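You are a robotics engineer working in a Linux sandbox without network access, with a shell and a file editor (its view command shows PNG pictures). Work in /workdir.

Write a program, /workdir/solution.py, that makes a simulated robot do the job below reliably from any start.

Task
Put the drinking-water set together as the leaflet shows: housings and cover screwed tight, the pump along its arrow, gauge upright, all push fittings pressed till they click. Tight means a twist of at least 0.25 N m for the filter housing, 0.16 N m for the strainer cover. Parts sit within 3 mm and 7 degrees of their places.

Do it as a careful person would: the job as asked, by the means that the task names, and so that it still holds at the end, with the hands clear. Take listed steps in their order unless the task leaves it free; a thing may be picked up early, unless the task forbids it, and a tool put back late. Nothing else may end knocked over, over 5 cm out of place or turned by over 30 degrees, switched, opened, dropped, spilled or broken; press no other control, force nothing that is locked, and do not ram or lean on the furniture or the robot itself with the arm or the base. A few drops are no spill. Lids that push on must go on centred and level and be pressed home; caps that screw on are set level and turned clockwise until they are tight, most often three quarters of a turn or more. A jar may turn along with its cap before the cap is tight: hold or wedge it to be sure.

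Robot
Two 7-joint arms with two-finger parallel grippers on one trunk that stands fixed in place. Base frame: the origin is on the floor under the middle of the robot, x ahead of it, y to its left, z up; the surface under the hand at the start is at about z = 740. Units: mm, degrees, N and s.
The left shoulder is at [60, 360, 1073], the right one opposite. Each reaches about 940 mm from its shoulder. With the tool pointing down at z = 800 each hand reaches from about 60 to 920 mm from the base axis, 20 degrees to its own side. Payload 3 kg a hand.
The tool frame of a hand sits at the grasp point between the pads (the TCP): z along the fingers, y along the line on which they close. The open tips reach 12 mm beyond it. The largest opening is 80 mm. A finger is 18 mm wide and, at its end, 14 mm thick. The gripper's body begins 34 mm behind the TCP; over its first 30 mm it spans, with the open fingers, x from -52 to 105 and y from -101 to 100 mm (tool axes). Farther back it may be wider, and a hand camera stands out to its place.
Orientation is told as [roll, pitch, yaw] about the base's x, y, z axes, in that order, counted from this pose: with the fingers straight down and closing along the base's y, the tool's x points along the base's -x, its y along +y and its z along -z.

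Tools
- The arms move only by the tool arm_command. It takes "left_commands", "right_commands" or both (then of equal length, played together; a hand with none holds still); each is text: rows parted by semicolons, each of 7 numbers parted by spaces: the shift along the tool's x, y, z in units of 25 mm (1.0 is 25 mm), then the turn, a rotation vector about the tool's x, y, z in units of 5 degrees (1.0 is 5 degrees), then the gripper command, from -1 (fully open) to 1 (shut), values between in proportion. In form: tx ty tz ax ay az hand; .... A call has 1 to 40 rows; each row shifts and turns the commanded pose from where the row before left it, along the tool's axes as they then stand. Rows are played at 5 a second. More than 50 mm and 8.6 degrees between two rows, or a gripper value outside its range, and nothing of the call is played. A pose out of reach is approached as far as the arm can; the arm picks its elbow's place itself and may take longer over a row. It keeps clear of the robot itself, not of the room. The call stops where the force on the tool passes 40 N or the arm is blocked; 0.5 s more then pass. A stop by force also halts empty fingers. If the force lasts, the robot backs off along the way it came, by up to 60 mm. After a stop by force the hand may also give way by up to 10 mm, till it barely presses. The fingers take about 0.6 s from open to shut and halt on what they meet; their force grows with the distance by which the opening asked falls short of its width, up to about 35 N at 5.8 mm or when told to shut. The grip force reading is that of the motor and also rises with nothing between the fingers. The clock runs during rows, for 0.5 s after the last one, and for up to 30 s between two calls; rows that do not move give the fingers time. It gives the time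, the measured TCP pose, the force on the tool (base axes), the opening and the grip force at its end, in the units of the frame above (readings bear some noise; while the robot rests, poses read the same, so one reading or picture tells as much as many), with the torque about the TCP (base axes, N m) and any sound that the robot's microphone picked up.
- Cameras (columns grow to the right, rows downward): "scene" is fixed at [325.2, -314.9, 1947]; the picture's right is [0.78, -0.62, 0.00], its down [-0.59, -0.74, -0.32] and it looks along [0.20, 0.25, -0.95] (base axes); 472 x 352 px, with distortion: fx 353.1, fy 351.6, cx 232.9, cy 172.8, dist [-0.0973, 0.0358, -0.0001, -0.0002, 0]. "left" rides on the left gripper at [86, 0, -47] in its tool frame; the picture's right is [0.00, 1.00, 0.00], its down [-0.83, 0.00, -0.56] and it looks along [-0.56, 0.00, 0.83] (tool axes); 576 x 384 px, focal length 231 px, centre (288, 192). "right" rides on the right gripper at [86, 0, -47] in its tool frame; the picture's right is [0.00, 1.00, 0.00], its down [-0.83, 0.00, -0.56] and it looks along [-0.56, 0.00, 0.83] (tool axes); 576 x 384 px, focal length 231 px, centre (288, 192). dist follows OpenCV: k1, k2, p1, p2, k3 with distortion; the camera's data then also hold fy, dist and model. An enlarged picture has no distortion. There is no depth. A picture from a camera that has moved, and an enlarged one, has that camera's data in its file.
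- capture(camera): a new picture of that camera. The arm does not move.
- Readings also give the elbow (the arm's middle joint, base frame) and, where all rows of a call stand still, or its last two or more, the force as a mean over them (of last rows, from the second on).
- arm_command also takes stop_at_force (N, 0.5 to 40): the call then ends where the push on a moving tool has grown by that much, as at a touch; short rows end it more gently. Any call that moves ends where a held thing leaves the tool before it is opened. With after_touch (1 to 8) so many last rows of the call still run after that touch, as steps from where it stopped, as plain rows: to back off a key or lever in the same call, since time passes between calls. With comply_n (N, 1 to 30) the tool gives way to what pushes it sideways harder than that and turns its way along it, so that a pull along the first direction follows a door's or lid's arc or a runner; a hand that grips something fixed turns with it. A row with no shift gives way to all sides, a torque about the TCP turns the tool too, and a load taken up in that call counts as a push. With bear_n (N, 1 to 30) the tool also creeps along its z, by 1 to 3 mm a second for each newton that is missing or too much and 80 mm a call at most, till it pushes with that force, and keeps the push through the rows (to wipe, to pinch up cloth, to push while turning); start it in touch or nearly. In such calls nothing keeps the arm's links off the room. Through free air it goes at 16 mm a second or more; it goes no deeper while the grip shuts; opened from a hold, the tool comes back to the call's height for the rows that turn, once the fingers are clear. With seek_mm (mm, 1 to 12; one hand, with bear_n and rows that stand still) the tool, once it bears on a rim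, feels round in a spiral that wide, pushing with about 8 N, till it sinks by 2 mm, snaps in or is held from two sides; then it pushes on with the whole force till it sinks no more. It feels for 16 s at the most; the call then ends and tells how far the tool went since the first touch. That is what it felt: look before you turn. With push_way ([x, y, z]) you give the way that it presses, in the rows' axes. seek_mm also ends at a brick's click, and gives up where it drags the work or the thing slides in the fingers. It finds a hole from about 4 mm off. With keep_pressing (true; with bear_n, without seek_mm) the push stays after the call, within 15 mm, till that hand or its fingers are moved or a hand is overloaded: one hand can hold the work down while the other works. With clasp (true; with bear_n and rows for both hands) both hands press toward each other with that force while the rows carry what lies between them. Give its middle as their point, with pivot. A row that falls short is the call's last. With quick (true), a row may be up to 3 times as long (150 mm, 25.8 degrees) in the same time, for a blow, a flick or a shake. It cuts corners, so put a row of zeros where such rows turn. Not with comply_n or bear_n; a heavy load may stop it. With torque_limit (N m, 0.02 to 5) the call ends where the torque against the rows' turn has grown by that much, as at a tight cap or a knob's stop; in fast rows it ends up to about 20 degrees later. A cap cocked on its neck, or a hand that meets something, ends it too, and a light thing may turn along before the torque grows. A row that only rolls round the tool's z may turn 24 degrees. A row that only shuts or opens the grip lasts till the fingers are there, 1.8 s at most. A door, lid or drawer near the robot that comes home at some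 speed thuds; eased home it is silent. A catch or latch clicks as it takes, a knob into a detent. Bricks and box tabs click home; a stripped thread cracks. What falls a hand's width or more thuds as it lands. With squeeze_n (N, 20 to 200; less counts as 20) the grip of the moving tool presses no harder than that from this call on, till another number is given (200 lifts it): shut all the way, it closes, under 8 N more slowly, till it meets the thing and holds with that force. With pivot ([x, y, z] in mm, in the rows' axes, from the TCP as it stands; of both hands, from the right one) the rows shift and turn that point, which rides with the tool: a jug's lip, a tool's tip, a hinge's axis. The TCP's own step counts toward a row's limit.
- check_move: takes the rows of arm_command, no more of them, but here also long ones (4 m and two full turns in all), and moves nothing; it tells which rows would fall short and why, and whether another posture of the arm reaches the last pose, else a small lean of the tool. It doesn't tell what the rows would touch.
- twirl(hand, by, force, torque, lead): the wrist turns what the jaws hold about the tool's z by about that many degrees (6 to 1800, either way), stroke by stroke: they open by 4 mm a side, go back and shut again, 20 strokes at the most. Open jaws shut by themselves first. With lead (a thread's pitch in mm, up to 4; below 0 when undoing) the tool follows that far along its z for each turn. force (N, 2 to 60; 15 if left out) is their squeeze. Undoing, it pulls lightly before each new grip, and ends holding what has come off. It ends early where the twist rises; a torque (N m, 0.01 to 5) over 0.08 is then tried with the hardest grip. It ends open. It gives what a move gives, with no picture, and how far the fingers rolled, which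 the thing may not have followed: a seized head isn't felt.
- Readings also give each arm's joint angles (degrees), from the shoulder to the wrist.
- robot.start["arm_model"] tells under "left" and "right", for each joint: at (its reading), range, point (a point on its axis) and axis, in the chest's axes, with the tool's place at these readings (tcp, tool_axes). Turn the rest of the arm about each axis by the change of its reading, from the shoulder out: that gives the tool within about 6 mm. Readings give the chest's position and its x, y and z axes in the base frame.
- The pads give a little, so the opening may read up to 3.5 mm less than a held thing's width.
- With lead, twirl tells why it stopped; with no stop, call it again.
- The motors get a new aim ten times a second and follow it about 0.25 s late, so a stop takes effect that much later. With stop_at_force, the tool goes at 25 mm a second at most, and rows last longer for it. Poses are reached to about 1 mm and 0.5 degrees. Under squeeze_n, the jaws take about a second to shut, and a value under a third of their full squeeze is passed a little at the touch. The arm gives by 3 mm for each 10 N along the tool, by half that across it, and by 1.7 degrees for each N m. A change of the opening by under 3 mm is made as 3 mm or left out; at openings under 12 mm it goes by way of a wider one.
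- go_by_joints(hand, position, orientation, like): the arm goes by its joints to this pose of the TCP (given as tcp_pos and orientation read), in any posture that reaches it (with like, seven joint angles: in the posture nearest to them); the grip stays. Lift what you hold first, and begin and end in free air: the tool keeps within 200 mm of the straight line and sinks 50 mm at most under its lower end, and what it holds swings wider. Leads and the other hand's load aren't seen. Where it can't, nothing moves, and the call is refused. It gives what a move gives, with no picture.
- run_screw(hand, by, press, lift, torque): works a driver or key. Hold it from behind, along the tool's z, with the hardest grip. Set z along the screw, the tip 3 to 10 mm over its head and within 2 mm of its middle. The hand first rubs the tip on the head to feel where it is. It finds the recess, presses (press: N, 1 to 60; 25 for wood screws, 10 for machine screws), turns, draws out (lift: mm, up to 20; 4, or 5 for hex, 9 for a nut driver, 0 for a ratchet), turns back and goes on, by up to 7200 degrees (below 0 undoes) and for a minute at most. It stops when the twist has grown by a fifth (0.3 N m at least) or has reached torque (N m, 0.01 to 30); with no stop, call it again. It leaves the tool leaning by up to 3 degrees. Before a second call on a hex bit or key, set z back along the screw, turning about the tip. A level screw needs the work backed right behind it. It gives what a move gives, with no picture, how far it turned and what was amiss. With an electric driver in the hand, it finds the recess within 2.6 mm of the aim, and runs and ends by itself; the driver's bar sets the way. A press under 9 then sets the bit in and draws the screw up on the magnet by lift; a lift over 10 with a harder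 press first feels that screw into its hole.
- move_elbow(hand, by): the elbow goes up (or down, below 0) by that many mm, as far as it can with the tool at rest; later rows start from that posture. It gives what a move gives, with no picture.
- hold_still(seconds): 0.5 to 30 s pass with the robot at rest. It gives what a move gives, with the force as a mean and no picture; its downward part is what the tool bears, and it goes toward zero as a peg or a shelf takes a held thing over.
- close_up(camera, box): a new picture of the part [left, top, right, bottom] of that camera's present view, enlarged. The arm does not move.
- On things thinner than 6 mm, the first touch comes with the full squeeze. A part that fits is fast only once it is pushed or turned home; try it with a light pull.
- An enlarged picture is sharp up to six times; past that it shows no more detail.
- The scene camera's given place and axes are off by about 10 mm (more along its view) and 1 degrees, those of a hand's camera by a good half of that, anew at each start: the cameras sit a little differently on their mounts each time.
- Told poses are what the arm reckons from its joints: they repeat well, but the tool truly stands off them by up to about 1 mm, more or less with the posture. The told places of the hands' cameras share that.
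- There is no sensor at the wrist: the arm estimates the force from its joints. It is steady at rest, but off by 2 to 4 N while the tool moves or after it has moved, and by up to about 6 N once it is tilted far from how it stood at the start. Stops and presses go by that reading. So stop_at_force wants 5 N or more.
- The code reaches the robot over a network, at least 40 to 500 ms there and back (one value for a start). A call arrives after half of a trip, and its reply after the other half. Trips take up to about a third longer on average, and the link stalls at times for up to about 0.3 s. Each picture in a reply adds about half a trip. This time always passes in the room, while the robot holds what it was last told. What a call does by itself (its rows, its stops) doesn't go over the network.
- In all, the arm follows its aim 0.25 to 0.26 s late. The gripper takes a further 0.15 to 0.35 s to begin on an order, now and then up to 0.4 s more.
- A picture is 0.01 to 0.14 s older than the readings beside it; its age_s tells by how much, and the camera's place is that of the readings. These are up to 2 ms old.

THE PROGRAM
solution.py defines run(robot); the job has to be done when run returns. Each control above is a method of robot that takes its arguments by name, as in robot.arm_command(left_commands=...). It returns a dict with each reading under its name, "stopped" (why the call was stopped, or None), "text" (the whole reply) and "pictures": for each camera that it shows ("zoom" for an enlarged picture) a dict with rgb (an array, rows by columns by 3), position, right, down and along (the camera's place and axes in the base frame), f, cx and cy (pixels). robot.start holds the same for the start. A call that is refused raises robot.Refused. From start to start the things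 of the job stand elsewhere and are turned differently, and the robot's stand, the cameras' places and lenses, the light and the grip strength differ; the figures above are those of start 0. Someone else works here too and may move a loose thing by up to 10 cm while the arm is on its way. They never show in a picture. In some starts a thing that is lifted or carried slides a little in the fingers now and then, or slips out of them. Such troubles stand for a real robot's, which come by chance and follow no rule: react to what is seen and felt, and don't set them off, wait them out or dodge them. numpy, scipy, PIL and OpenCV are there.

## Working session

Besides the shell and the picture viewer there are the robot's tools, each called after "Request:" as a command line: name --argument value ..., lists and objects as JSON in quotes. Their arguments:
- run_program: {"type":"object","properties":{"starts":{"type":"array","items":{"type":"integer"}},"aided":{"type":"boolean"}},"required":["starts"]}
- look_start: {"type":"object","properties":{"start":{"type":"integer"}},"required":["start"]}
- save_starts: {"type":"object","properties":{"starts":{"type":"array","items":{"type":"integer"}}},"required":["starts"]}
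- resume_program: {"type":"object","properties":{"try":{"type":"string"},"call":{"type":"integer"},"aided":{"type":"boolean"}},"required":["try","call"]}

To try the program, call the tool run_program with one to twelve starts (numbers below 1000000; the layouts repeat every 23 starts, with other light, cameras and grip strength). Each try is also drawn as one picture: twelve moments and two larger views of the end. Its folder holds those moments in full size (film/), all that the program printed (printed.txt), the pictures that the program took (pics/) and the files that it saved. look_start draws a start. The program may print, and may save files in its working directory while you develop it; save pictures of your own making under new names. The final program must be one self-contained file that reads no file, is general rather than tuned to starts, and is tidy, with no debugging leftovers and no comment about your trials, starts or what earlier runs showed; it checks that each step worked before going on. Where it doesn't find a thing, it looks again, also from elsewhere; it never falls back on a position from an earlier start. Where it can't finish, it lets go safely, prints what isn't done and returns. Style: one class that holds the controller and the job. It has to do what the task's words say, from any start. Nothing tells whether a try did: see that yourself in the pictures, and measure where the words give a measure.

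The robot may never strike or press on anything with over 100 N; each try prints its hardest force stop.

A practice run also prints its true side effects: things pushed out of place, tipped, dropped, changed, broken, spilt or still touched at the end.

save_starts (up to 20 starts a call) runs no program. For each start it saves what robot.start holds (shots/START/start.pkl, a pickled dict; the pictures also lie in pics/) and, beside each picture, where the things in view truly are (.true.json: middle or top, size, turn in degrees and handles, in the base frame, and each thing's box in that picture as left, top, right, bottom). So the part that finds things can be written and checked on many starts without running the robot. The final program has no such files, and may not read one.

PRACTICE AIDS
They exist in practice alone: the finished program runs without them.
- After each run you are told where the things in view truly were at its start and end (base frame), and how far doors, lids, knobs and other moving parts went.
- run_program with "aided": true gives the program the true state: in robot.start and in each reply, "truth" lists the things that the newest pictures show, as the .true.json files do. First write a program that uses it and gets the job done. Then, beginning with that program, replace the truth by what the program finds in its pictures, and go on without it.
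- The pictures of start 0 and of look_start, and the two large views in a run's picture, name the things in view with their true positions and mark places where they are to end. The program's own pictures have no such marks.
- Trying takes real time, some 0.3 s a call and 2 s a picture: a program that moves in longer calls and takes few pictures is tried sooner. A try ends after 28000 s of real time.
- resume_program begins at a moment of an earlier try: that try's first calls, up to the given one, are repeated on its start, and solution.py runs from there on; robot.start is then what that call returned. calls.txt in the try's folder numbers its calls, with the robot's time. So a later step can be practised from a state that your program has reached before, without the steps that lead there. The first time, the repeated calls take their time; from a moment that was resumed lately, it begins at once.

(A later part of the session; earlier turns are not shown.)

```bash
cd /workdir; cat src/30_fit.py src/40_find.py
```

```text
# ---------------------------------------------------------------- fitting shapes to edges

TONES = np.array([[0.30, 0.59, 0.11], [0.9, -0.75, -0.15], [-0.3, -0.6, 0.9]], np.float32)


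def make_view(picture, mount):
    """A picture with its camera's pose, corrected by the mount's error."""
    axes = np.array([picture["right"], picture["down"], picture["along"]]).T
    told = pose(picture["position"], Rotation.from_matrix(axes).as_matrix())
    rgb = np.asarray(picture["rgb"], np.float32)
    return Record(told=told, camera=told @ mount, f=picture["f"], centre=np.array([picture["cx"], picture["cy"]]) - 0.5,
                  rgb=rgb, tones=cv2.GaussianBlur(rgb @ TONES.T, (0, 0), 0.7), blockers=[], known=[])


def pixels(view, points, camera=None):
    camera = view.camera if camera is None else camera
    local = (points - camera[:3, 3]) @ camera[:3, :3]
    return view.centre + view.f * local[..., :2] / np.maximum(local[..., 2:], 1)


def on_level(view, spots, height):
    """Where the rays through pixels meet a level."""
    spots = (np.asarray(spots, float) - view.centre) / view.f
    rays = np.concatenate([spots, np.ones_like(spots[..., :1])], -1) @ view.camera[:3, :3].T
    eye = view.camera[:3, 3]
    return eye + rays * (height - eye[2]) / np.minimum(rays[..., 2:], -1e-3)


def in_picture(view, spots, border=3):
    return np.all((spots > border) & (spots < np.array(view.rgb.shape[1::-1]) - 1 - border), -1)


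def blocked(view, points):
    """Which points lie behind one of the view's blockers (solids and their pose)."""
    result = np.zeros(len(points), bool)
    for solids, frame in view.blockers:
        back = inverse(frame)
        result |= hidden(solids, carry(back, points), carry(back, view.camera[:3, 3]))
    return result


def seen_edges(view, model, frame):
    """The visible edge points of a shape at a pose, with their pixels and normals in the picture."""
    eye = carry(inverse(frame), view.camera[:3, 3])
    points, tangents = outline(model, eye)
    spots = pixels(view, carry(frame, points))
    along = pixels(view, carry(frame, points + 0.1 * tangents)) - spots
    scale = view.f / norm(points - eye)
    keep = in_picture(view, spots) & (norm(along) > 0.03 * scale)
    if not model.clear:
        keep[keep] = ~hidden(model.solids, points[keep], eye)
    keep[keep] = ~blocked(view, carry(frame, points[keep]))
    return Record(points=points[keep], spots=spots[keep], normals=unit(along[keep])[:, ::-1] * (1, -1),
                  scale=view.f / norm(model.middle - eye), keep=keep)


def find_steps(view, edges, span, contrast):
    """For each edge point the offsets (mm) and weights of the clearest colour steps along its normal."""
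    stride = max(0.5, span * edges.scale / 40)
    offsets = np.arange(-span * edges.scale - 3 * stride - 2, span * edges.scale + 3 * stride + 2, stride)
    line = edges.spots[:, None] + offsets[:, None] * edges.normals[:, None]
    profile = 0
    for side in (-2, -1, 0, 1, 2):
        grid = (line + side * max(0.7, stride) * edges.normals[:, None, ::-1] * (1, -1)).astype(np.float32)
        profile = profile + cv2.remap(view.tones, grid, None, cv2.INTER_LINEAR, borderMode=cv2.BORDER_REPLICATE) / 5
    gap = max(1, int(round(1 / stride)))
    slope = norm(profile[:, 2 * gap:] - profile[:, :-2 * gap])
    before, here, after = slope[:, :-2], slope[:, 1:-1], slope[:, 2:]
    peaks = np.where((here > before) & (here >= after), here, 0)
    fine = 0.5 * (before - after) / np.minimum(before - 2 * here + after, -1e-6)
    places = (offsets[gap + 1:-gap - 1] + stride * np.clip(fine, -1, 1)) / edges.scale
    best = np.argsort(-peaks, 1)[:, :5]
    strength = np.take_along_axis(peaks, best, 1) / np.clip(profile[..., :1].mean(1) / 100, 0.45, 1)
    return np.take_along_axis(places, best, 1), strength ** 2 / (strength ** 2 + contrast ** 2)


def agreement(places, weights, offsets, width):
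    return weights * np.exp(-0.5 * ((places - offsets[..., None]) / width) ** 2)


def fit_edges(views, model, arrange, spread, spans=(6, 3, 1.5), contrast=12.0, guesses=300, start=None):
    """Finds the parameters at which a shape's edges lie on colour steps in all views.

    arrange(parameters, view) gives the shape's pose and the camera's; the parameters are expected
    within their spread of zero. Returns them, their uncertainty and the share of edges that agree.
    """
    spread = np.asarray(spread, float)
    values, random = np.zeros(len(spread)) if start is None else start, np.random.default_rng(0)
    result = Record(values=values, doubt=np.diag(spread ** 2), score=0.0, count=0)
    for stage, span in enumerate(spans):
        rates, places, weights, floor = [], [], [], []
        for view in views:
            frame, camera = arrange(values, view)
            edges = seen_edges(altered(view, camera=camera), model, frame)
            if len(edges.points) < 4:
                continue
            columns = []
            for step in np.diag(spread):
                frame, camera = arrange(values + 1e-3 * step, view)
                moved = pixels(view, carry(frame, edges.points), camera) - edges.spots
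                columns.append((moved * edges.normals).sum(1) / edges.scale * 1e3)
            found = find_steps(view, edges, span, contrast)
            rates.append(np.array(columns).T)
            places.append(found[0])
            weights.append(found[1])
            floor.append(np.full(len(edges.points), 0.5 / edges.scale))
        if not rates:
            return result
        rates, places, weights, floor = (np.concatenate(x) for x in (rates, places, weights, floor))
        so_far, change = values / spread, np.zeros(len(spread))
        if stage == 0 and guesses:
            trials = random.normal(size=(guesses, len(spread))) * random.uniform(0, 1.3, (guesses, 1))
            some = slice(None, None, max(1, len(rates) // 400))
            marks = agreement(places[some], weights[some], trials @ rates[some].T, span / 5).max(2).mean(1)
            change = trials[np.argmax(marks - 0.004 * (trials ** 2).sum(1))]
        for width in np.geomspace(span / 4, span / 8, 8):
            width = np.hypot(width, floor)
            likely = agreement(places, weights, rates @ change, width[:, None])
            share = likely / (likely.sum(1, keepdims=True) + 0.25)
            trust = 0.15 / width ** 2
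            matrix = rates.T @ (rates * (trust * share.sum(1))[:, None]) + np.eye(len(spread))
            change = np.linalg.solve(matrix, rates.T @ (trust * (share * places).sum(1)) - so_far)
        values = values + change * spread
        score = agreement(places, weights, rates @ change, np.hypot(0.3, floor)[:, None]).max(1).mean()
        result = Record(values=values, doubt=np.linalg.inv(matrix) * np.outer(spread, spread), score=score, count=len(rates))
    return result


def fit_pose(views, model, frame, spread, axes=None, pivot=None, **options):
    """Fits a shape's pose near a guess; spread is for shifts and turns along the axes, about the pivot."""
    spread = np.maximum(np.asarray(spread, float), 1e-3)
    about = pose(carry(frame, model.middle) if pivot is None else pivot, np.eye(3) if axes is None else axes)
    local = inverse(about) @ frame
    result = fit_edges(views, model, lambda values, view: (about @ nudge(values) @ local, view.camera), spread, **options)
    result.frame = about @ nudge(result.values) @ local
    return result


# ---------------------------------------------------------------- finding things

def plan_view(view, height, low, high, step):
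    """The picture as laid on a level, rows along x and columns along y; where it is valid; the points."""
    xs, ys = (np.arange(a, b, step) for a, b in zip(low, high))
    points = np.stack([*np.meshgrid(xs, ys, indexing="ij"), np.full((len(xs), len(ys)), height)], -1)
    spots = pixels(view, points).astype(np.float32)
    valid = in_picture(view, spots) & (cv2.remap(covered(view, view.blockers), spots, None, cv2.INTER_NEAREST) == 0)
    return cv2.remap(view.rgb, spots, None, cv2.INTER_LINEAR), valid, points


def fill(image, spots, value):
    spots = np.clip(spots, -4000, 4000)
    cv2.fillConvexPoly(image, cv2.convexHull(np.round(spots * 8).astype(np.int32)), value, shift=3)


def covered(view, blockers):
    """The pixels that blockers (solids and their pose) cover."""
    mask = np.zeros(view.rgb.shape[:2], np.uint8)
    for solids, frame in blockers:
        for solid in solids:
            fill(mask, pixels(view, carry(frame, solid.corners)), 1)
    return mask


def find_plate(view):
    """A first guess of the plate's pose, from its pale outline and the dark frame of its tray."""
    step = 3.0
    plan, valid, points = plan_view(view, PLATE_TOP, (380, -600), (960, 500), step)
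    pale = np.where(valid, np.log(plan.min(2) + 20), np.nan)
    grid = np.stack([*np.meshgrid(*[np.arange(-75, 76) * step] * 2, indexing="ij"), np.zeros((151, 151))], -1)
    rises = {(axis, sign): cv2.dilate(np.clip(np.nan_to_num(np.roll(pale, sign, axis) - np.roll(pale, -sign, axis)), 0, 0.15), np.ones((4, 4)))
             for axis in (0, 1) for sign in (-1, 1)}
    best, frame = 0.0, None
    for yaw in range(-16, 17, 2):
        score = 0
        for centre, half in (((0, 0), PLATE.solids[0].half[:2]), ((FRONT, 0), (23, 44))):
            local = (grid @ turn(yaw * Z))[..., :2] - centre
            for (axis, sign), rise in rises.items():
                line = (np.abs(sign * local[..., axis] - half[axis]) < step / 2) & (np.abs(local[..., 1 - axis]) < half[1 - axis])
                score = score + cv2.filter2D(rise, -1, np.float32(line) / line.sum(), borderType=cv2.BORDER_CONSTANT)
        if score.max() > best:
            best, frame = score.max(), pose(points.reshape(-1, 3)[score.argmax()], turn(yaw * Z))
    return frame


MOUNT_SPREAD = np.array([7, 7, 7, 0.6, 0.6, 0.6])


def calibrate(views, plate):
    """The plate's pose and the error of a camera's mount, from views of the plate from several sides."""
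    fits = [fit_pose([view], PLATE, plate, (10, 10, 6, 0.7, 0.7, 1.2), spans=(20, 10, 5, 3), guesses=1500) for view in views]
    good = [(view, fit) for view, fit in zip(views, fits) if fit.score > 0.42]
    if len(good) < 3:
        return None

    def arrange(values, view):
        return plate @ nudge(values[:6]), view.told @ nudge(values[6:])

    def misses(values):
        gaps = [carry(inverse(arrange(values, view)[1]) @ arrange(values, view)[0], PLATE.hull[:8])
                - carry(inverse(view.camera) @ fit.frame, PLATE.hull[:8]) for view, fit in good]
        return np.r_[np.ravel(gaps) / 2, values / spread]

    spread = np.r_[20, 20, 0.5, 0.1, 0.1, 3, MOUNT_SPREAD]
    rough = least_squares(misses, np.zeros(12)).x
    fit = fit_edges([view for view, _ in good], PLATE, arrange, spread, spans=(4, 3, 2), start=rough, guesses=0)
    return Record(plate=plate @ nudge(fit.values[:6]), mount=nudge(fit.values[6:]), score=fit.score, values=fit.values, doubt=fit.doubt)


def resting(model, axes, middle, level):
    """The pose of a shape with these axes that rests on a level, its middle over a point."""
    place = np.append(middle[:2] - (axes @ model.middle)[:2], level - (model.hull @ axes[2]).min())
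    return pose(place, axes)


def ramp(values, low, high):
    return np.clip((values - low) / (high - low), 0, 1)


COLOURS = ["grey", "red", "orange", "wood", "blue", "green", "white", "black", "clear", "paper", "steel"]


def paint(view, bench):
    """Gives a view, for each pixel, how much it is of each colour (-1 to 1), judged against the bare table."""
    logs = np.log(cv2.GaussianBlur(view.rgb, (0, 0), 0.8) + 8)
    tones = np.stack([logs.mean(2), logs[..., 0] - logs[..., 1], logs[..., 2] - logs[..., 1]], -1)
    small = cv2.resize(tones, None, fx=0.125, fy=0.125, interpolation=cv2.INTER_NEAREST)
    grid = np.stack(np.meshgrid(*(np.arange(n) * 8 for n in small.shape[1::-1])), -1)
    ground = on_level(view, grid, TABLE)[..., :2]
    over = np.all((ground > bench[0]) & (ground < bench[1]), -1)
    view.free = (cv2.resize(np.uint8(over), tones.shape[1::-1], interpolation=cv2.INTER_NEAREST) > 0) & (covered(view, view.blockers[:1]) == 0)
    fixtures = covered(view, view.blockers[1:]) > 0
    bare, u, v = (view.free & ~fixtures)[::8, ::8], *np.moveaxis(grid / grid[-1, -1] * 2 - 1, -1, 0)
    terms = np.stack([u ** i * v ** j for i in range(5) for j in range(5 - i)], -1)
    table = usual = np.median(small[bare] if bare.sum() > 20 else small.reshape(-1, 3), 0)
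    for leeway in (3, 2, 1.5, 1, 1, 1, 1):
        weight = (bare * np.exp(-(((small - table) / (0.2, 0.03, 0.04) / leeway) ** 2).sum(-1)))[..., None]
        weighted = (terms * weight).reshape(-1, terms.shape[-1]).T
        smooth = usual + terms @ np.linalg.solve(weighted @ terms.reshape(weighted.T.shape) + 0.1 * np.eye(len(weighted)),
                                                 weighted @ (small - usual).reshape(-1, 3))
        table = smooth + cv2.GaussianBlur((small - smooth) * weight, (0, 0), 6) / (cv2.GaussianBlur(weight, (0, 0), 6)[..., None] + 0.02)
    light, a, b = np.moveaxis(tones - cv2.resize(table, tones.shape[1::-1]), -1, 0)
    vivid = np.hypot(a, b)
    red = ramp(a + 3 * b, -0.1, 0.15) * ramp(a, 0.3, 0.55)
    teal = cv2.GaussianBlur(np.clip(-a - 0.25 * np.maximum(b, 0), -0.02, 0.08), (0, 0), 1.5)
    streaks = cv2.GaussianBlur(np.abs(light - cv2.GaussianBlur(light, (0, 0), 2)), (0, 0), 2)
    teal += np.clip(streaks - 1.3 * np.percentile(streaks, 30), 0, 0.012) * ramp(teal, -0.002, 0.006)
    relief = light - fixtures * np.median(np.append(light[covered(view, view.blockers[1:2]) > 0], 0))
    unlike = ramp(np.abs(relief) + 1.5 * vivid + 3 * streaks, 0.2, 0.45)
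    white = np.where(fixtures, 0.5 + 0.5 * unlike * ramp(relief, -0.05, 0.1), ramp(light, 0.05, 0.28)) * ramp(vivid, 0.2, 0.12)
    shares = [0.5 + 0 * a, red, ramp(a, 0.2, 0.42) * ramp(-b, 0.15, 0.35) * (1 - red), ramp(a, 0.09, 0.17) * ramp(-b, 0.15, 0.25) * (1 - red),
              ramp(b - a, 0.3, 0.55) * ramp(-a, 0.05, 0.2) * ramp(b, 0.1, 0.25), ramp(-a, 0.12, 0.25) * ramp(-b, 0.12, 0.25),
              white, ramp(-np.minimum(light, relief + 0.15), 0.25, 0.5) * ramp(vivid, 0.55, 0.35),
              ramp(teal, 0.008, 0.03) * ramp(np.abs(light), 0.6, 0.4) * ramp(vivid, 0.35, 0.25),
              ramp(a - b, 0.04, 0.1) * ramp(vivid, 0.35, 0.25), unlike * ramp(a - b, 0.3, 0.15)]
    view.colours, view.known = np.float32(np.stack(shares) * 2 - 1), []


def render(view, model, frame, size, corner=(0, 0), scale=1.0):
    """The number of the colour that a shape shows in each pixel of a part of the picture; 255 beside it."""
    image = np.full(size[::-1], 255, np.uint8)
    eye = carry(inverse(frame), view.camera[:3, 3])
    for i in np.argsort([-norm(solid.centre - eye) for solid in model.solids]):
        marks = [mark for mark in model.marks if mark.bearer == i and (eye[2] - mark.corners[0, 2]) * mark.facing > 0]
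        for face in [model.solids[i]] + marks:
            colour = face.colour.replace("pale", "grey" if abs(frame[2, 2]) > 0.8 else "white")
            fill(image, (pixels(view, carry(frame, face.corners)) - corner) * scale, COLOURS.index(colour))
    return image


def evidence(views, model, frame):
    """How far the colours speak for a shape at a pose: in mm2 of its seen area, and as a share of that area."""
    gains, areas = 0.0, 0.0
    for view in views:
        spots = pixels(view, carry(frame, model.hull))
        scale = view.f / max((carry(frame, model.middle) - view.camera[:3, 3]) @ view.camera[:3, 2], 30)
        border = int(min(2 + 4 * scale, 25))
        low = np.maximum(spots.min(0).astype(int) - border, 0)
        high = np.minimum(spots.max(0).astype(int) + border + 1, view.rgb.shape[1::-1])
        window = slice(low[1], high[1]), slice(low[0], high[0])
        if np.any(high - low < 4) or not view.free[window].any():
            continue
        labels, free = render(view, model, frame, high - low, low), view.free[window]
        inside = np.uint8(labels < 255)
        counts = np.bincount((labels * inside).ravel(), minlength=len(COLOURS))
        counts[0] = 0
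        if not counts.any():
            continue
        colours = view.colours[(slice(None), *window)]
        weights = (np.minimum(np.sqrt(counts.max() / np.maximum(counts, 1)), 3) * (counts > 0))[labels * inside] * free
        around = (cv2.dilate(inside, np.ones((2 * border - 1,) * 2)) > cv2.dilate(inside, np.ones((3, 3)))) & free
        marks = np.take_along_axis(colours, (labels * inside)[None], 0)[0]
        gains += ((marks * weights).sum() - 0.7 * np.maximum(colours[counts > 0].max(0)[around], 0).sum()) / max(scale, 1.0) ** 2
        areas += weights[marks != 0].sum() / max(scale, 1.0) ** 2
    return Record(gain=gains, share=gains / (areas + 0.1 * model.reach ** 2))


def top_points(model, axes):
    """Points on the upper side of a resting shape, counted from its middle's foot, and their colours."""
    frame = resting(model, axes, np.zeros(2), 0)
    above = Record(camera=pose(1e4 * Z, DOWN), f=1e4, centre=np.array([150.0, 150.0]))
    labels = render(above, model, frame, (300, 300))
    inner = (cv2.erode(labels, np.ones((3, 3))) == cv2.dilate(labels, np.ones((3, 3)))) & (labels > 0) & (labels < 255)
    spots = np.random.default_rng(0).permutation(np.argwhere(inner))[:40]
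    columns = on_level(above, spots[:, ::-1], 0)[:, None] + np.arange(120, 0, -1)[:, None] * Z
    first = np.argmax(distance_to(model.solids, carry(inverse(frame), columns)) < 0.5, 1)
    return columns[np.arange(len(spots)), first], labels[tuple(spots.T)]


def search(views, sort, rests, level, area, askew):
    """Poses within the arms' range at which the views' colours speak for a thing of that sort."""
    step, model, count = 3.0, sort.shape, 2 if askew else 5
    grid = np.stack(np.meshgrid(*(np.arange(a, b, step) for a, b in zip(*area)), indexing="ij"), -1)
    rim_width = int(model.reach / step) + 2
    layers = {}

    def layer(colour, height):
        if (colour, height) not in layers:
            total, seen = 0, 0
            for view in views:
                spots = np.float32(pixels(view, np.dstack([grid, np.full(grid.shape[:2], level + height)])))
                free = cv2.remap(np.float32(view.free), spots, None, cv2.INTER_NEAREST)
                total, seen = total + free * cv2.remap(view.colours[colour], spots, None, cv2.INTER_LINEAR), seen + free
            layers[colour, height] = np.pad(total / np.maximum(seen, 1), rim_width)
        return layers[colour, height]

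    found = []
    for rest in rests:
        points, labels = top_points(model, rest)
        heights = np.round(points[:, 2] / 5) * 5
        repeats = sort.spins if abs(rest[2, 2]) > 0.99 else 1
        yaws = np.arange(0, 360 / repeats, np.clip(500 / model.reach, 3, 15))
        scores, guesses = [], []
        for yaw in yaws:
            shifts = np.round(points @ turn(-yaw * Z) / step).astype(int) + rim_width
            scores.append(sum(layer(label, height)[i:i + grid.shape[0], j:j + grid.shape[1]]
                              for (i, j, _), label, height in zip(shifts, labels, heights)) / len(points))
        best, which = np.max(scores, 0) * (shoulder_distance(grid) < 960), np.argmax(scores, 0)
        for _ in range(3 * count):
            cell = np.unravel_index(best.argmax(), best.shape)
            if best[cell] < 0.05:
                break
            for back in (0, 180)[:1 + (repeats == 1)]:
                guesses.append(resting(model, turn((yaws[which[cell]] + back) * Z) @ rest, grid[cell], level))
            best[norm(grid - grid[cell]) < 0.6 * model.reach] = -1
        guesses = [frame for frame in guesses if askew or gap(views[0], model, frame) > -9]
        hits = (climb(views, model, frame, askew) for frame in sorted(guesses, key=lambda frame: -evidence(views, model, frame).share))
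        found += islice((hit for hit in hits if gap(views[0], model, hit.frame) > -6 - 4 * askew), count)
    return [hit for hit in found if hit.share > 0.1]


def gap(view, model, frame):
    """How far a shape at a pose keeps from the view's blockers and known things."""
    points = np.maximum(carry(frame, model.hull), (-np.inf, -np.inf, TABLE + 11))
    return min(distance_to(solids, carry(inverse(place), points)).min() for solids, place in view.blockers + view.known)


def climb(views, model, frame, askew=False):
    """Shifts and turns a resting pose, and with askew lifts and tilts it, for as long as its colours fit better."""
    best = evidence(views, model, frame)
    for size in (5.0, 2.0):
        for stride in np.diag(np.repeat([size, 60 * size / model.reach], 3))[([0, 1, 5] + [2, 3, 4] * askew) * 2]:
            for way in (stride, -stride):
                for _ in range(8):
                    about = pose(carry(frame, model.middle))
                    moved = about @ nudge(way) @ inverse(about) @ frame
                    mark = evidence(views, model, moved)
                    if mark.gain <= best.gain + 1:
                        break
                    frame, best = moved, mark
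    return altered(best, frame=frame)


ROUGH, ASKEW = (3, 3, 0.6, 0.2, 0.2, 5), (3, 3, 3, 7, 7, 7)


def on_table(sort, frame):
    """A measured pose, raised if it lies under the table's top."""
    return shifted(frame, max(0, TABLE - carry(frame, sort.shape.hull)[:, 2].min()) * Z)


def fit_part(views, sort, frame, spread, spans=(5, 2.5, 1.5), **options):
    return fit_pose(views, sort.shape, frame, spread, spans=spans, contrast=5 if sort.shape.clear else 12, **options)


def best_of(fits):
    return max(fits, key=lambda fit: fit.score)


def fit_twins(views, sort, frame, spread, **options):
    """The best fit near a pose and, for a thing that is easily taken for its reverse, the best one near the reversed pose."""
    def fit_near(guess):
        return fit_part(views, sort, guess, spread, **options)

    if sort.twin is None:
        return [fit_near(frame)]
    slides = (0, -4, 4) if sort.shape.clear and abs(frame[2, 2]) < 0.5 else (0,)
    fits = [best_of(fit_near(twin @ pose(slide * Z)) for slide in slides) for twin in (frame, frame @ sort.twin)]
    return [best_of([own, fit_near(other.frame @ sort.twin)]) for own, other in (fits, fits[::-1])]


def fit_hanging(view, seat):
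    """The best fit of a ring that has caught on its head with one side."""
    frames = [pose(seat[:3, 3] + 10.5 * Z, turn(21 * axis)) for axis in circle(1, (0, 0, 0), count=12)]
    return best_of(fit_part([view], RING, frame, (1.5, 1.5, 1.5, 4, 4, 0.1), guesses=100) for frame in frames)


def face_label(view, frame):
    """A gauge's pose, turned to where the blue label shows on its dial."""
    ring = np.array([circle(radius, (0, 0, 39), count=120) for radius in (11.5, 12.7, 14)])
    red, _, blue = cv2.remap(view.rgb, np.float32(pixels(view, carry(frame, ring))), None, cv2.INTER_LINEAR).mean(0).T
    blueness = np.maximum(blue - red - np.median(blue - red) - 10, 0) ** 2
    return frame @ pose(axes=turn(heading(-blueness @ ring[1]) * Z)) if blueness.sum() > 1000 else frame


def merit(hit):
    return hit.share + 1.5 * hit.score


def match(views, sort, rests, level, area, askew=False):
    """The pose that colours and edges speak for most, and whether it is beyond doubt; None if nothing fits.

    With askew, the thing may lie on or against another one.
    """
    hits, spread = search(views, sort, rests, level, area, askew), ASKEW if askew else ROUGH
    for hit in hits:
        fit = fit_part(views, sort, hit.frame, spread, (6, 3), guesses=1500 if askew else 100)
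        hit.frame, hit.score, hit.askew = fit.frame, fit.score, askew
        if sort.shape.clear:
            hit.sure = hit.score > 0.2 and hit.share > min(0.45, 0.8 - hit.score)
        else:
            hit.sure = hit.score > 0.31 and hit.share > 0.66 - hit.score
    best = max(hits, key=merit, default=None)
    if best:
        fits = fit_twins(views, sort, best.frame, spread, guesses=100)[:1 + sort.shape.clear]
        best.frame = on_table(sort, max(fits, key=lambda fit: fit.score + 0.02 * fit.frame[2, 2]).frame)
    return best


def find_leaflet(views, plate):
    """The leaflet's pose; it leans somewhere behind the plate."""
    guesses = [plate @ pose((x, y, TABLE - PLATE_TOP), LEAFLET.rests[0]) for x in range(100, 360, 40) for y in range(-240, 241, 40)]
    fits = (fit_part(views, LEAFLET, guess, (20, 25, 0.1, 0.1, 0.1, 8), (50, 20, 8, 3), guesses=600) for guess in guesses)
    return max(fits, key=lambda fit: fit.score + 0.2 * evidence(views, LEAFLET.shape, fit.frame).share)


def set_aside(views, solids, frame):
    """Keeps the pixels of a known thing out of later searches."""
    for view in views:
        view.known.append((solids, frame))
        view.free &= cv2.dilate(covered(view, [(solids, frame)]), np.ones((3, 3))) == 0
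```

```bash
cd /workdir; cat src/50_arm.py src/60_room.py
```

```text
# ---------------------------------------------------------------- the arms

SIDES = {"left": -1, "right": 1}
SHOULDERS = {"left": np.array([60.0, 360.0, 1073.0]), "right": np.array([60.0, -360.0, 1073.0])}
UPPER_ARM, FOREARM = np.array([82.5, 0, 316]), np.array([-82.5, 0, 384])
WRIST_OFFSET, HAND_LENGTH, STRETCH = 88.0, 207.0, 717.5
LIMITS = np.array([[-164, -99, -164, 33, -164, -33, -209], [164, 99, 164, 174, 164, 179, 119]], float)
EASY_JOINTS, EASY_RANGE = np.array([0, 15, 0, 105, 0, 65, -45]), np.array([110, 90, 60, 100, 100, 90, 190])


def shoulder_distance(spots):
    """How far spots of the table are from under the nearer shoulder."""
    return np.min([norm(spots - shoulder[:2]) for shoulder in SHOULDERS.values()], 0)


def about(axis, angles):
    """Rotation matrices about y (axis 1) or z (axis 2)."""
    radians = np.radians(angles)
    result = np.zeros(np.shape(angles) + (3, 3))
    a, b = (axis + 1) % 3, (axis + 2) % 3
    result[..., axis, axis] = 1
    result[..., a, a] = result[..., b, b] = np.cos(radians)
    result[..., b, a], result[..., a, b] = np.sin(radians), -np.sin(radians)
    return result


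def arm_at(hand, joints):
    """The elbow, the wrist and the tool's pose at given joint readings."""
    q = np.moveaxis(joints * np.where(np.arange(7) % 2, 1, SIDES[hand]), -1, 0)
    upper = about(2, q[0]) @ about(1, q[1]) @ about(2, q[2])
    lower = upper @ about(1, q[3])
    last = lower @ about(2, q[4]) @ about(1, q[5])
    elbow = SHOULDERS[hand] + upper @ UPPER_ARM
    wrist = elbow + lower @ FOREARM
    return Record(elbow=elbow, wrist=wrist, tool=pose(wrist + last @ (-WRIST_OFFSET, 0, HAND_LENGTH), last @ about(2, q[6])))


def reach_left(tools):
    """For each hand and tool pose, how much farther the arm could stretch."""
    shoulders = np.array([carry(inverse(tools), shoulder) for shoulder in SHOULDERS.values()])
    return STRETCH - np.hypot(norm(shoulders[..., :2]) - WRIST_OFFSET, shoulders[..., 2] + HAND_LENGTH)


def posture(hand, tools, like=None):
    """For each tool pose the easiest joint readings, or those nearest to others, and their strain (inf: out of reach)."""
    tools = np.reshape(tools, (-1, 1, 4, 4))
    seventh = np.arange(LIMITS[0, 6] + 8, LIMITS[1, 6] - 5, 5.0)
    last = tools[..., :3, :3] @ about(2, -SIDES[hand] * seventh)
    back = SHOULDERS[hand] - tools[..., :3, 3] + last @ (-WRIST_OFFSET, 0, HAND_LENGTH)
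    x, y, z = np.moveaxis((back[..., None] * last).sum(-2), -1, 0)
    cosine = (norm(back) ** 2 - norm(UPPER_ARM) ** 2 - norm(FOREARM) ** 2) / (2 * norm(UPPER_ARM) * norm(FOREARM))
    fourth = np.degrees(np.arccos(np.clip(cosine, -1, 1))) + angle_between(UPPER_ARM, FOREARM)
    u, _, w = np.moveaxis(-FOREARM - about(1, -fourth) @ UPPER_ARM, -1, 0)
    swing = np.degrees(np.arcsin(np.clip(-y / u, -1, 1)))
    options = []
    for fifth in (swing, wrap(180 - swing)):
        sixth = wrap(np.degrees(np.arctan2(u * np.cos(np.radians(fifth)), w) - np.arctan2(x, z)) - 70) + 70
        upper = last @ about(1, -sixth) @ about(2, -fifth) @ about(1, -fourth)
        first, third = heading(upper[..., 2]), heading(upper[..., 2, :] * (-1, 1, 1))
        flip = np.abs(first) + np.abs(third) > 180
        second = np.degrees(np.arccos(np.clip(upper[..., 2, 2], -1, 1))) * (1 - 2 * flip)
        joints = np.stack([SIDES[hand] * wrap(first + 180 * flip), second, SIDES[hand] * wrap(third + 180 * flip), fourth,
                           SIDES[hand] * fifth, sixth, seventh + 0 * x], -1)
        room = np.minimum(joints - LIMITS[0], LIMITS[1] - joints)
        elbow_rise = upper[..., 2, :] @ UPPER_ARM + 0.45 * back[..., 2]
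        strain = (((joints - EASY_JOINTS) / EASY_RANGE) ** 2 + 3 * ramp(room, 25, 0) ** 2).sum(-1) + 3 * ramp(elbow_rise, 150, 0) ** 2
        possible = (np.abs(y) < np.abs(u)) & (room.min(-1) > 2) & (elbow_rise > 0)
        options.append((joints, np.where(possible, strain, np.inf)))
    joints, strain = (np.concatenate(part, 1) for part in zip(*options))
    choice = strain if like is None else 0.2 * strain + (((joints - np.reshape(like, (-1, 1, 7))) / 40) ** 2).sum(-1)
    best = np.arange(len(tools)), choice.argmin(1)
    return Record(joints=joints[best], strain=strain[best])


def rows_through(poses, stride, swing=8.0):
    """The shifts and turns of command rows that lead straight from each pose to the next."""
    rows = []
    for start, end in zip(poses, poses[1:]):
        shift, twist = end[:3, 3] - start[:3, 3], turn_of(start[:3, :3].T @ end[:3, :3])
        count = int(max(1, np.ceil(norm(shift) / stride), np.ceil(norm(twist) / swing)))
        for i in range(count):
            axes = start[:3, :3] @ turn(twist * i / count)
            rows.append([*(axes.T @ shift / count / 25), *(twist / count / 5)])
    return rows


def rows_text(rows):
    return "; ".join(" ".join(f"{value:.4f}" for value in row) for row in rows)


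def straight_pieces(places):
    """The ends of the fewest like pieces of a way, none of which bulges or sags much."""
    for count in (1, 2, 3, 4, 6):
        ends = np.linspace(0, len(places) - 1, count + 1).astype(int)
        pieces = [places[a:b + 1] for a, b in zip(ends, ends[1:])]
        if all(norm(piece - np.linspace(piece[0], piece[-1], len(piece))).max() < 160 and piece[:, 2].min() > piece[[0, -1], 2].min() - 35
               for piece in pieces):
            break
    return ends[1:]


CAMERA_TILT, FOCAL, PICTURE = 34.2, 231.0, np.array([576, 384])
CAMERA = pose((86, 0, -47), turn(-CAMERA_TILT * Y) @ turn(90 * Z))


def looking(point, bearing, slant, distance, above=10.0):
    """The tool pose whose camera sees a point from a bearing and a slant, so many degrees above its middle."""
    axes = turn(bearing * Z) @ turn((CAMERA_TILT - above - slant) * Y) @ DOWN
    eye = np.asarray(point, float) + turn(bearing * Z) @ turn(-slant * Y) @ (distance * Z)
    return pose(eye - axes @ CAMERA[:3, 3], axes)


# ---------------------------------------------------------------- room for the hand

MAP_CORNER, MAP_CELL, MAP_SIZE = np.array([100.0, -900.0]), 2.0, (600, 900)
MARGINS, MARGIN_COSTS = (2, 4, 8, 16), (np.inf, 2.0, 1.0, 0.3)
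LEG_COST, EDGE_COST, LIFT = 5.0, 1.5, 110.0


def height_maps(things, floor=TABLE, filled=None):
    """The heights of the things' tops, for each margin once, raised and widened by it.

    Posts and sockets that go into or round the thing filled are left out.
    """
    heights = np.zeros(MAP_SIZE, np.float32)
    for thing in things:
        back = inverse(thing.frame)
        for solid in thing.sort.solids:
            corners = carry(thing.frame, solid.corners)
            top = np.append(corners.mean(0)[:2], corners[:, 2].max())
            if filled and distance_to(filled.sort.solids, carry(inverse(filled.frame), top)) < 0:
                continue
            low, high = np.clip((np.array([corners.min(0), corners.max(0)])[:, :2] - MAP_CORNER) // MAP_CELL + [[0], [2]], 0, MAP_SIZE).astype(int)
            window = heights[low[0]:high[0], low[1]:high[1]]
            cells = MAP_CORNER + MAP_CELL * (low + np.moveaxis(np.indices(window.shape), 0, -1))
            enter, leave = crossing(solid, carry(back, np.insert(cells, 2, top[2], axis=2)), -back[:3, 2])
            window[:] = np.maximum(window, (top[2] - enter) * (enter < leave))
    discs = [cv2.getStructuringElement(cv2.MORPH_ELLIPSE, (int(2 * margin / MAP_CELL) + 1,) * 2) for margin in MARGINS]
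    return [np.maximum(cv2.dilate(heights, disc) + margin / 2, floor) for disc, margin in zip(discs, MARGINS)]


def headroom(maps, points):
    """For each map and each set of points, how far the set stays over the map."""
    cells = np.clip(np.rint((points[..., :2] - MAP_CORNER) / MAP_CELL), 0, np.array(MAP_SIZE) - 1).astype(np.int32)
    index = cells[..., 0] * MAP_SIZE[1] + cells[..., 1]
    return np.array([(points[..., 2] - heights.ravel()[index]).min(-1) for heights in maps])


def band(profile, low, high, spacing, axis=1):
    """Points on the skin of a profile that is drawn out along a main axis."""
    corners = np.array(profile, float)
    rim = np.vstack([np.linspace(a, b, int(np.ceil(norm(b - a) / spacing)), endpoint=False) for a, b in zip(corners, np.roll(corners, 1, 0))])
    return np.vstack([np.insert(rim, axis, at, axis=1) for at in np.linspace(low, high, int(np.ceil((high - low) / spacing)) + 1)])


FINGER = np.vstack([band([(x, z) for x, _, z in solid.corners[[0, 1, 5, 4]]], *solid.corners[[0, 2], 1], 7) for solid in finger_solids(0)[3:]])
PALM = np.vstack([band([(-20, -34), (20, -34), (20, -55), (-20, -55)], -102, 102, 11),
                  band([(-22, -70), (22, -70), (25, -118), (-25, -118)], -102, 102, 17),
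                  band([(46, 12), (23, 104), (-23, 104), (-46, 12), (-43, -20), (-24, -41), (0, -47), (24, -41), (43, -20)], -160, -104, 14, axis=2),
                  band([(-52, -45), (-20, -45), (-20, -85), (-52, -85)], -17, 17, 12),
                  band([(100, -52), (112, -71), (93, -85), (20, -102), (20, -90), (76, -66)], -17, 17, 12),
                  *(circle(49, (0, 0, z), count=12) for z in (-180, -205, -230, -260, -290))])
BOWL = np.vstack([circle(np.cos(dip), (0, 0, -np.sin(dip)), count=count) for dip, count in ((0, 12), (0.7, 10), (1.3, 4))])


def hand_points(tools, *openings):
    """Points on the hand at tool poses, with the fingers at each of the openings."""
    fingers = [carry(tools, FINGER * (1, side, 1)) + side * np.reshape(opening, (-1, 1, 1)) / 2 * tools[:, None, :3, 1]
               for opening in openings for side in (-1, 1)]
    return np.concatenate([carry(tools, PALM)] + fingers, 1)


def wrist_points(arm):
    """Points on the lower side of the wrist and the forearm."""
    forearm = arm.elbow - arm.wrist
    return np.concatenate([(arm.wrist + share * forearm)[:, None] + radius * BOWL for share, radius in ((0, 85), (0.3, 75), (0.6, 75))], 1)


def backed_off(tools, distance=35.0):
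    """Tool poses drawn back as steeply as the fingers can slide off what is between them."""
    return shifted(tools, distance * unit(Z - tools[..., 2:3, 1] * tools[..., :3, 1]))


def awkwardness(tools):
    """What speaks against tool poses that lean far or have the camera below the fingers."""
    tilts = angle_between(tools[:, :3, 2], -Z)
    return (tilts / 75) ** 2 + 6 * ramp(tilts, 50, 80) + np.maximum(-tools[:, 2, 0], 0)


def tool_costs(maps, tools, widths, openings):
    """For each hand and tool pose how awkward it is to come down there; inf where it can't be done."""
    widths, openings = (np.broadcast_to(values, len(tools)) for values in (widths, openings))
    costs = np.where(reach_left(tools) > 0, awkwardness(tools), np.inf)
    for part in batches(np.isfinite(costs).any(0)):
        touching = headroom(maps, hand_points(tools[part], widths[part], openings[part])) < 1
        costs[:, part] += np.where(touching.T, MARGIN_COSTS, 0).max(1)
    for part in batches(np.isfinite(costs).any(0) & (np.abs(tools[:, 2, 1]) > 0.1)):
        costs[:, part] += np.where(headroom(maps[:1], hand_points(backed_off(tools[part]), openings[part]))[0] < 1, np.inf, 0)
    for cost, hand in zip(costs, SIDES):
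        for lift in (0, LIFT):
            for part in batches(np.isfinite(cost)):
                stance = posture(hand, shifted(tools[part], lift * Z))
                clear = headroom(maps[-1:], wrist_points(arm_at(hand, stance.joints)))[0] > 0
                cost[part] += np.where(clear, 0.25 * stance.strain, np.inf)
    return costs


def batches(chosen, size=1000):
    numbers = np.flatnonzero(chosen)
    return [numbers[first:first + size] for first in range(0, len(numbers), size)]


def plan_route(maps, hand, joints, tool, openings, load):
    """Joint readings along the lowest way by the joints to over a tool pose; None if no way is clear.

    The way begins over the tool's present place. load: the points of a held thing in the tool's frame.
    """
    start = arm_at(hand, joints).tool
    levels = np.arange(min(start[2, 3], tool[2, 3]), 1150, 20.0)
    ends = [posture(hand, shifted(end, np.maximum(levels - end[2, 3], 0)[:, None] * Z), like)
            for end, like in ((start, joints), (tool, posture(hand, tool).joints))]
    for level, first, last, strain in zip(levels, ends[0].joints, ends[1].joints, ends[0].strain + ends[1].strain):
        path = np.linspace(joints if level <= start[2, 3] else first, last, 37)
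        arm = arm_at(hand, path)
        points = np.concatenate([hand_points(arm.tool, *openings), wrist_points(arm), carry(arm.tool, load)], 1)
        if np.isfinite(strain) and headroom(maps[-1:], points).min() > 12:
            return path
    return None


# ---------------------------------------------------------------- planning

def misgivings(tools, failed):
    """What speaks against tool poses that are like some that have failed."""
    probes = [(0, 50, 0), (0, -50, 0), (0, 0, -100)]
    return sum(4 * ramp(norm(carry(tools, probes) - carry(tool, probes)).max(-1), 30, 8) for tool in failed)


def hold_costs(maps, sort, holds, frames, steepest, letting_go=False, failed=()):
    """For a thing at each of the poses and each mode (a hand and a hold): the cost and the tool's pose.

    steepest: how far the line on which the jaws close may slope.
    """
    spins = pose(axes=about(2, np.arange(sort.spins) * 360 / sort.spins))
    tools = frames[:, None, None] @ spins @ np.array([hold.frame for hold in holds])[:, None]
    slopes = np.abs(tools[..., 2, 1])
    usable = (slopes < steepest) & (tools[..., 2, 2] < -0.2)
    widths, openings, extras = np.array([(hold.release - 9, hold.release, hold.cost) if letting_go else (hold.width, hold.opening, hold.cost)
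                                         for hold in holds]).T[:, np.nonzero(usable)[1]]
    costs = np.full((len(SIDES),) + usable.shape, np.inf)
    costs[:, usable] = tool_costs(maps, tools[usable], widths, openings) + extras / 2 + 6 * slopes[usable] + misgivings(tools[usable], failed)
    tools = np.take_along_axis(tools[None], costs.argmin(-1)[..., None, None, None], 3)[:, :, :, 0]
    return Record(costs=np.hstack(costs.min(-1)), tools=np.concatenate(tools, 1))


def body_points(thing):
    """Points a little inside a resting thing's skin."""
    model = thing.sort.shape
    points = carry(thing.frame, np.vstack([outline(model, 1e4 * axis)[0] for axis in (X, Y)]))
    return points - 4 * unit((points - carry(thing.frame, model.middle)) * (1, 1, 0)) + 3 * Z


def odd_pick(maps, thing, lengthwise):
    """The best grasp of a lying round thing among all places, leans and rolls, also askew, so that the closing jaws turn it."""
    own, skin = height_maps([thing], floor=0)[:1], carry(inverse(thing.frame), body_points(thing))
    body, random = max(thing.sort.solids, key=lambda solid: (solid.half[0], solid.half[2])), np.random.default_rng(0)
    if lengthwise:
        width, radius = 2 * thing.sort.shape.middle[2], thing.sort.solids[0].radii[0]
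        ranges = [(width / 2,) * 2, (90, 90), (-radius - 8, radius + 8), (-15, 15)]
    else:
        width, radius, room = 2 * body.half[0], 0, body.half[2] - 0.3 * body.half.min()
        ranges = [(body.centre[2] - room, body.centre[2] + room), (25, 155), (0, 0), (-30, 30)]
    low, high = np.array(ranges + [heading(-thing.frame[2]) + (-32, 32) * np.ones(2), (0, 11), (-6, 6), (width + 7, min(width + 24, 80)), (-1, 1)]).T
    trials = random.uniform(low, high, (5000, len(low)))
    for share in (0.15, 0.1, 0.06, 0.04, 0.02, 0.01, 0):
        height, lean, sideways, skew, spin, offset, aside, opening, flip = trials.T
        frames = pose(axes=about(2, spin)) @ pose(np.c_[-offset, sideways, height], about(1, -lean) @ DOWN @ about(2, 180 * (flip > 0) + 90 * lengthwise))
        tools = thing.frame @ frames
        tools = pose(tools[:, :3, 3] + aside[:, None] * tools[:, :3, 1] * (1, 1, 0), about(2, skew) @ tools[:, :3, :3])
        points = hand_points(tools, opening, width)
        gaps = [headroom(maps[:1], points)[0] - 2, headroom(own, hand_points(tools, opening))[0] - 1,
                headroom(maps[:1], carry(tools @ inverse(frames), skin))[0], reach_left(tools).max(0) - 3]
        bite = np.minimum(12 * np.sin(np.radians(lean)) + 9 * np.abs(np.cos(np.radians(lean))) - offset, 9 - np.abs(sideways)) + radius
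        flaws = 5 * ramp(bite, 9, 1) ** 2 + np.abs(skew) / 10 + np.abs(aside) / 6 + np.abs(height - body.centre[2]) / 40 + 6 * np.abs(tools[:, 2, 1])
        flaws += misgivings(tools, thing.failed)
        marks = flaws + awkwardness(tools) + 2 * (headroom(maps[1:2], points)[0] < 1) + 3 * np.sqrt(np.maximum(-np.array(gaps), 0)).sum(0)
        best = np.argsort(marks)[:150]
        trials = np.vstack([trials[best], np.clip(random.normal(np.repeat(trials[best], 9, 0), share * (high - low)), low, high)])
    costs = tool_costs(maps, tools[best], width, opening[best]) + np.where(np.min(gaps, 0) > -0.5, 1 + flaws, np.inf)[best]
    number = costs.min(0).argmin()
    opening = opening[best[number]]
    hold = altered(thing.sort.holds[0], frame=frames[best[number]], width=width, opening=opening, release=min(width + 10, opening), cost=4.0)
    return Record(hold=hold, costs=costs[:, number], tool=tools[best[number]])


def pick_costs(others, thing, thorough=True):
    """The holds for taking a thing and, for each mode, the cost and the tool's pose."""
    sort, maps = thing.sort, height_maps(others)
    usual = hold_costs(maps, sort, sort.holds, thing.frame[None], 0.55, failed=thing.failed)
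    odd = Record(hold=sort.holds[0], costs=np.inf, tool=np.eye(4))
    if thorough and usual.costs.min() > 3.5 and sort.spins == ROUND and abs(thing.frame[2, 2]) < 0.3:
        ways = (False, True)[:1 + (sort.shape.middle[2] < 36)]
        odd = min((odd_pick(maps, thing, lengthwise) for lengthwise in ways), key=lambda pick: pick.costs.min())
    ends = len(sort.holds) * np.array([1, 2])
    return Record(holds=sort.holds + [odd.hold], costs=np.insert(usual.costs[0], ends, odd.costs), tools=np.insert(usual.tools[0], ends, odd.tool, 0))


def pick_cost(others, thing, thorough=True):
    return pick_costs(others, thing, thorough).costs.min()


def lay_poses(maps, sort, count=12):
    """Poses in which a thing may be put down on the roomiest spots of the table."""
    room = cv2.distanceTransform(np.uint8(maps[0] <= TABLE), cv2.DIST_L2, 5)[::5, ::5] * MAP_CELL
    grid = MAP_CORNER + 5 * MAP_CELL * np.moveaxis(np.indices(room.shape), 0, -1)
    near = (grid[..., 0] > 380) & (shoulder_distance(grid) < 700) & (np.abs(grid[..., 1]) < 480)
    appeal = np.where(near & (room > min(sort.shape.reach, 45) + 22), np.minimum(room, 100) - 0.2 * norm(grid - (520, 0)), -np.inf)
    frames = []
    while count and np.isfinite(appeal.max()):
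        cell = np.unravel_index(appeal.argmax(), appeal.shape)
        for rest in sort.rests[:sort.lays]:
            repeats = sort.spins if abs(rest[2, 2]) > 0.99 else 1
            frames += [resting(sort.shape, turn(yaw * Z) @ rest, grid[cell], TABLE) for yaw in np.arange(0, 360 / repeats, 30)]
        appeal[norm(grid - grid[cell]) < 80] = -np.inf
        count -= 1
    return np.array(frames).reshape(-1, 4, 4)


def plan_leg(others, sort, holds, starting, goal, lay=False):
    """The next carry on the cheapest way to the goal; None if there is no way.

    starting: what it costs to begin in each mode. With lay, this carry has to end on the table.
    """
    final = hold_costs(height_maps(others, filled=Record(sort=sort, frame=goal)), sort, holds, goal[None], 0.55, letting_go=True)
    onward, direct = np.full(len(starting), np.inf), final.costs[0] + (np.inf if lay else 0)
    if (starting + direct).min() > starting.min() + LEG_COST:
        maps = height_maps(others)
        spots = lay_poses(maps, sort)
        laid = hold_costs(maps, sort, holds, spots, 0.2)
        laid.costs += EDGE_COST * ramp(carry(spots, sort.shape.middle)[:, :1], 500, 380)
        for _ in range(3 * bool(len(spots))):
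            remaining = (laid.costs + np.minimum(final.costs[0], onward)).min(1) + LEG_COST * (3 if sort is GAUGE else 1)
            onward = (laid.costs + remaining[:, None]).min(0)
    total = starting + np.minimum(direct, onward)
    mode = total.argmin()
    if not np.isfinite(total[mode]):
        return None
    hold, last = holds[mode % len(holds)], direct[mode] <= onward[mode]
    tool = final.tools[0, mode] if last else laid.tools[(laid.costs[:, mode] + remaining).argmin(), mode]
    return Record(cost=total[mode], mode=mode, hand=list(SIDES)[mode // len(holds)], hold=hold, last=last, target=tool @ inverse(hold.frame))


PAD = np.stack(np.meshgrid([-11.5, -7.5, -5, 0, 5, 7.5, 11.5], [0], [-10.5, -6.5, -4, 2, 8, 10.5, 14.5]), -1).reshape(-1, 3)
PAD_ZONES = np.abs(np.indices((7, 7)) - 3).max(0).ravel()


def pinch(solids, tools):
    """For tool poses in a thing's frame: where on the line of closing the pads meet it, and what speaks against that pinch."""
    enter, leave = np.moveaxis([crossing(solid, carry(tools, PAD), tools[:, None, :3, 1]) for solid in solids], 1, 0)
    near, far = np.where(enter < leave, enter, 99).min(0), np.where(enter < leave, leave, -99).max(0)
    core, pad, beyond = (np.maximum(far - near, 0)[:, PAD_ZONES <= zone].max(1) for zone in (1, 2, 3))
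    first, last = near[:, PAD_ZONES <= 2].min(1), far[:, PAD_ZONES <= 2].max(1)
    width = np.maximum(last - first, 0)
    return (first + last) / 2, width, 1.5 * (beyond - pad) + 4 * ramp(pad - core, 0, 8) + (width - pad) / 3 + 4 * ramp(pad, 5, 0) + 9 * (pad == 0)


def plan_pluck(others, thing):
    """Any pinch by which a thing can be lifted out of a tight place; None if there is none."""
    body, random = RING_WALL if thing.sort is RING else thing.sort, np.random.default_rng(len(thing.failed))
    maps, own = height_maps(others), height_maps([Record(sort=body, frame=thing.frame)], floor=0)[:1]
    hull, middle = carry(thing.frame, thing.sort.shape.hull), carry(thing.frame, thing.sort.shape.middle)
    low, high = np.r_[hull.min(0), -55, -55, -200, 6], np.r_[hull.max(0) + 12 * Z, 55, 55, 200, 20]
    trials = random.uniform(low, high, (12000, len(low)))
    for share in (0.12, 0.1, 0.08, 0.06, 0.04, 0.03, 0.02, 0.01, 0):
        tools = pose(trials[:, :3], Rotation.from_rotvec(trials[:, 3:6] * (1, 1, 0), degrees=True).as_matrix() @ about(2, trials[:, 5]) @ DOWN)
        centre, width, flaws = pinch(body.solids, inverse(thing.frame) @ tools)
        tools, opening = shifted(tools, centre[:, None] * tools[:, :3, 1]), np.minimum(width + trials[:, 6], 80)
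        fingers = np.concatenate([hand_points(backed_off(tools, back), opening) for back in (0, 12)], 1)
        gaps = np.array([headroom(maps[:1], fingers)[0] - 2, headroom(maps[:1], hand_points(tools, width))[0] - 2,
                         headroom(own, fingers)[0], reach_left(tools).max(0) - 3, 50 * (0.6 - np.abs(tools[:, 2, 1]))])
        flaws += norm(tools[:, :3, 3] - middle) / 25 + 3 * np.abs(tools[:, 2, 1]) + 6 / trials[:, 6] + misgivings(tools, thing.failed)
        best = np.argsort(flaws + awkwardness(tools) + 3 * np.sqrt(np.maximum(-gaps, 0)).sum(0))[:300]
        trials = np.vstack([trials[best], np.clip(random.normal(np.repeat(trials[best], 9, 0), share * (high - low)), low, high)])
    costs = tool_costs(maps, tools[best], width[best], opening[best]) + np.where((gaps.min(0) > -0.5) & (flaws < 14), flaws, np.inf)[best]
    side, number = np.unravel_index(costs.argmin(), costs.shape)
    if not np.isfinite(costs.min()):
        return None
    tool, width, opening = (values[best[number]] for values in (tools, width, opening))
    return Record(cost=costs.min(), hand=list(SIDES)[side], tool=tool,
                  hold=Record(frame=inverse(thing.frame) @ tool, width=width, opening=opening, shut=0.0, leeway=max(width - 2, 3)))


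def pushers(middle, way, top):
    """Tool poses and openings for pushing a thing one way, each at many places along that way."""
    bearings = [heading(middle - shoulder) for shoulder in SHOULDERS.values()]
    bearings = [0, *bearings, *(bearing + wrap(4 * (heading(way) - bearing)) / 4 for bearing in bearings)]
    axes = np.array([turn(bearing * Z) @ turn(-tilt * Y) @ DOWN @ turn(yaw * Z)
                     for bearing in np.unique(np.round(bearings)) for tilt in (0, 12, 22, 30, 38) for yaw in range(0, 360, 90)])
    for opening in (0.0, 80.0):
        lowest = hand_points(pose(axes=axes), opening)[..., 2].min(1)
        for height in (2.5, 0.3 * (top - TABLE), 0.55 * (top - TABLE)):
            places = middle * (1, 1, 0) + (TABLE + height - lowest)[:, None, None] * Z + np.arange(-96, 50, 3.0)[:, None] * way
            yield from ((tools, opening) for tools in pose(places, axes[:, None]))


def plan_push(others, thing):
    """A straight push with the fingers that leaves a thing where it can be taken; None if there is none."""
    sort, middle, hull = thing.sort, carry(thing.frame, thing.sort.shape.middle), carry(thing.frame, thing.sort.shape.hull)
    maps, own, best = height_maps(others), height_maps([thing], floor=0)[:1], None
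    body, distances = body_points(thing), np.arange(10, 220, 10.0)
    for axis in thing.frame[:3, :3].T[np.abs(thing.frame[2, :3]) < 0.5]:
        rolls = sort.spins == ROUND and abs(axis @ thing.frame[:3, 2]) + abs(thing.frame[2, 2]) < 0.5
        for way in unit(np.outer((1, -1), axis * (1, 1, 0))):
            free = np.minimum.accumulate(headroom(maps[:1], body + distances[:, None, None] * way)[0]) > 0
            gains = np.array([pick_cost(others, Record(sort=sort, frame=shifted(thing.frame, distance * way), failed=[]), False) + distance / 30 + 3 * rolls
                              if clear and distance % 20 == 0 else np.inf for distance, clear in zip(distances, free)])
            if not np.isfinite(gains.min()):
                continue
            for tools, opening in pushers(middle, way, hull[:, 2].max()):
                gaps = headroom(own, hand_points(tools, opening))[0]
                starts = np.flatnonzero((np.minimum(gaps[:-7], gaps[1:-6]) > 0) & (gaps[2:-5] <= 0) & (gaps[7:] < -8))
                for start in tools[starts]:
                    path = shifted(start, np.append(0, distances + 7)[:, None] * way)
                    if headroom(maps[:1], hand_points(path[:1], opening)).min() < 1:
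                        continue
                    totals = np.maximum.accumulate(tool_costs(maps, path, opening, opening), 1)[:, 1:] + gains
                    totals += opening / 40 + 10 * np.abs(start[:3, :2].T @ way).min()
                    side, index = np.unravel_index(totals.argmin(), totals.shape)
                    if totals.min() < (best.cost if best else np.inf):
                        best = Record(cost=totals.min(), hand=list(SIDES)[side], opening=opening, tool=start, end=path[index + 1],
                                      target=shifted(thing.frame, distances[index] * way))
    return best
```

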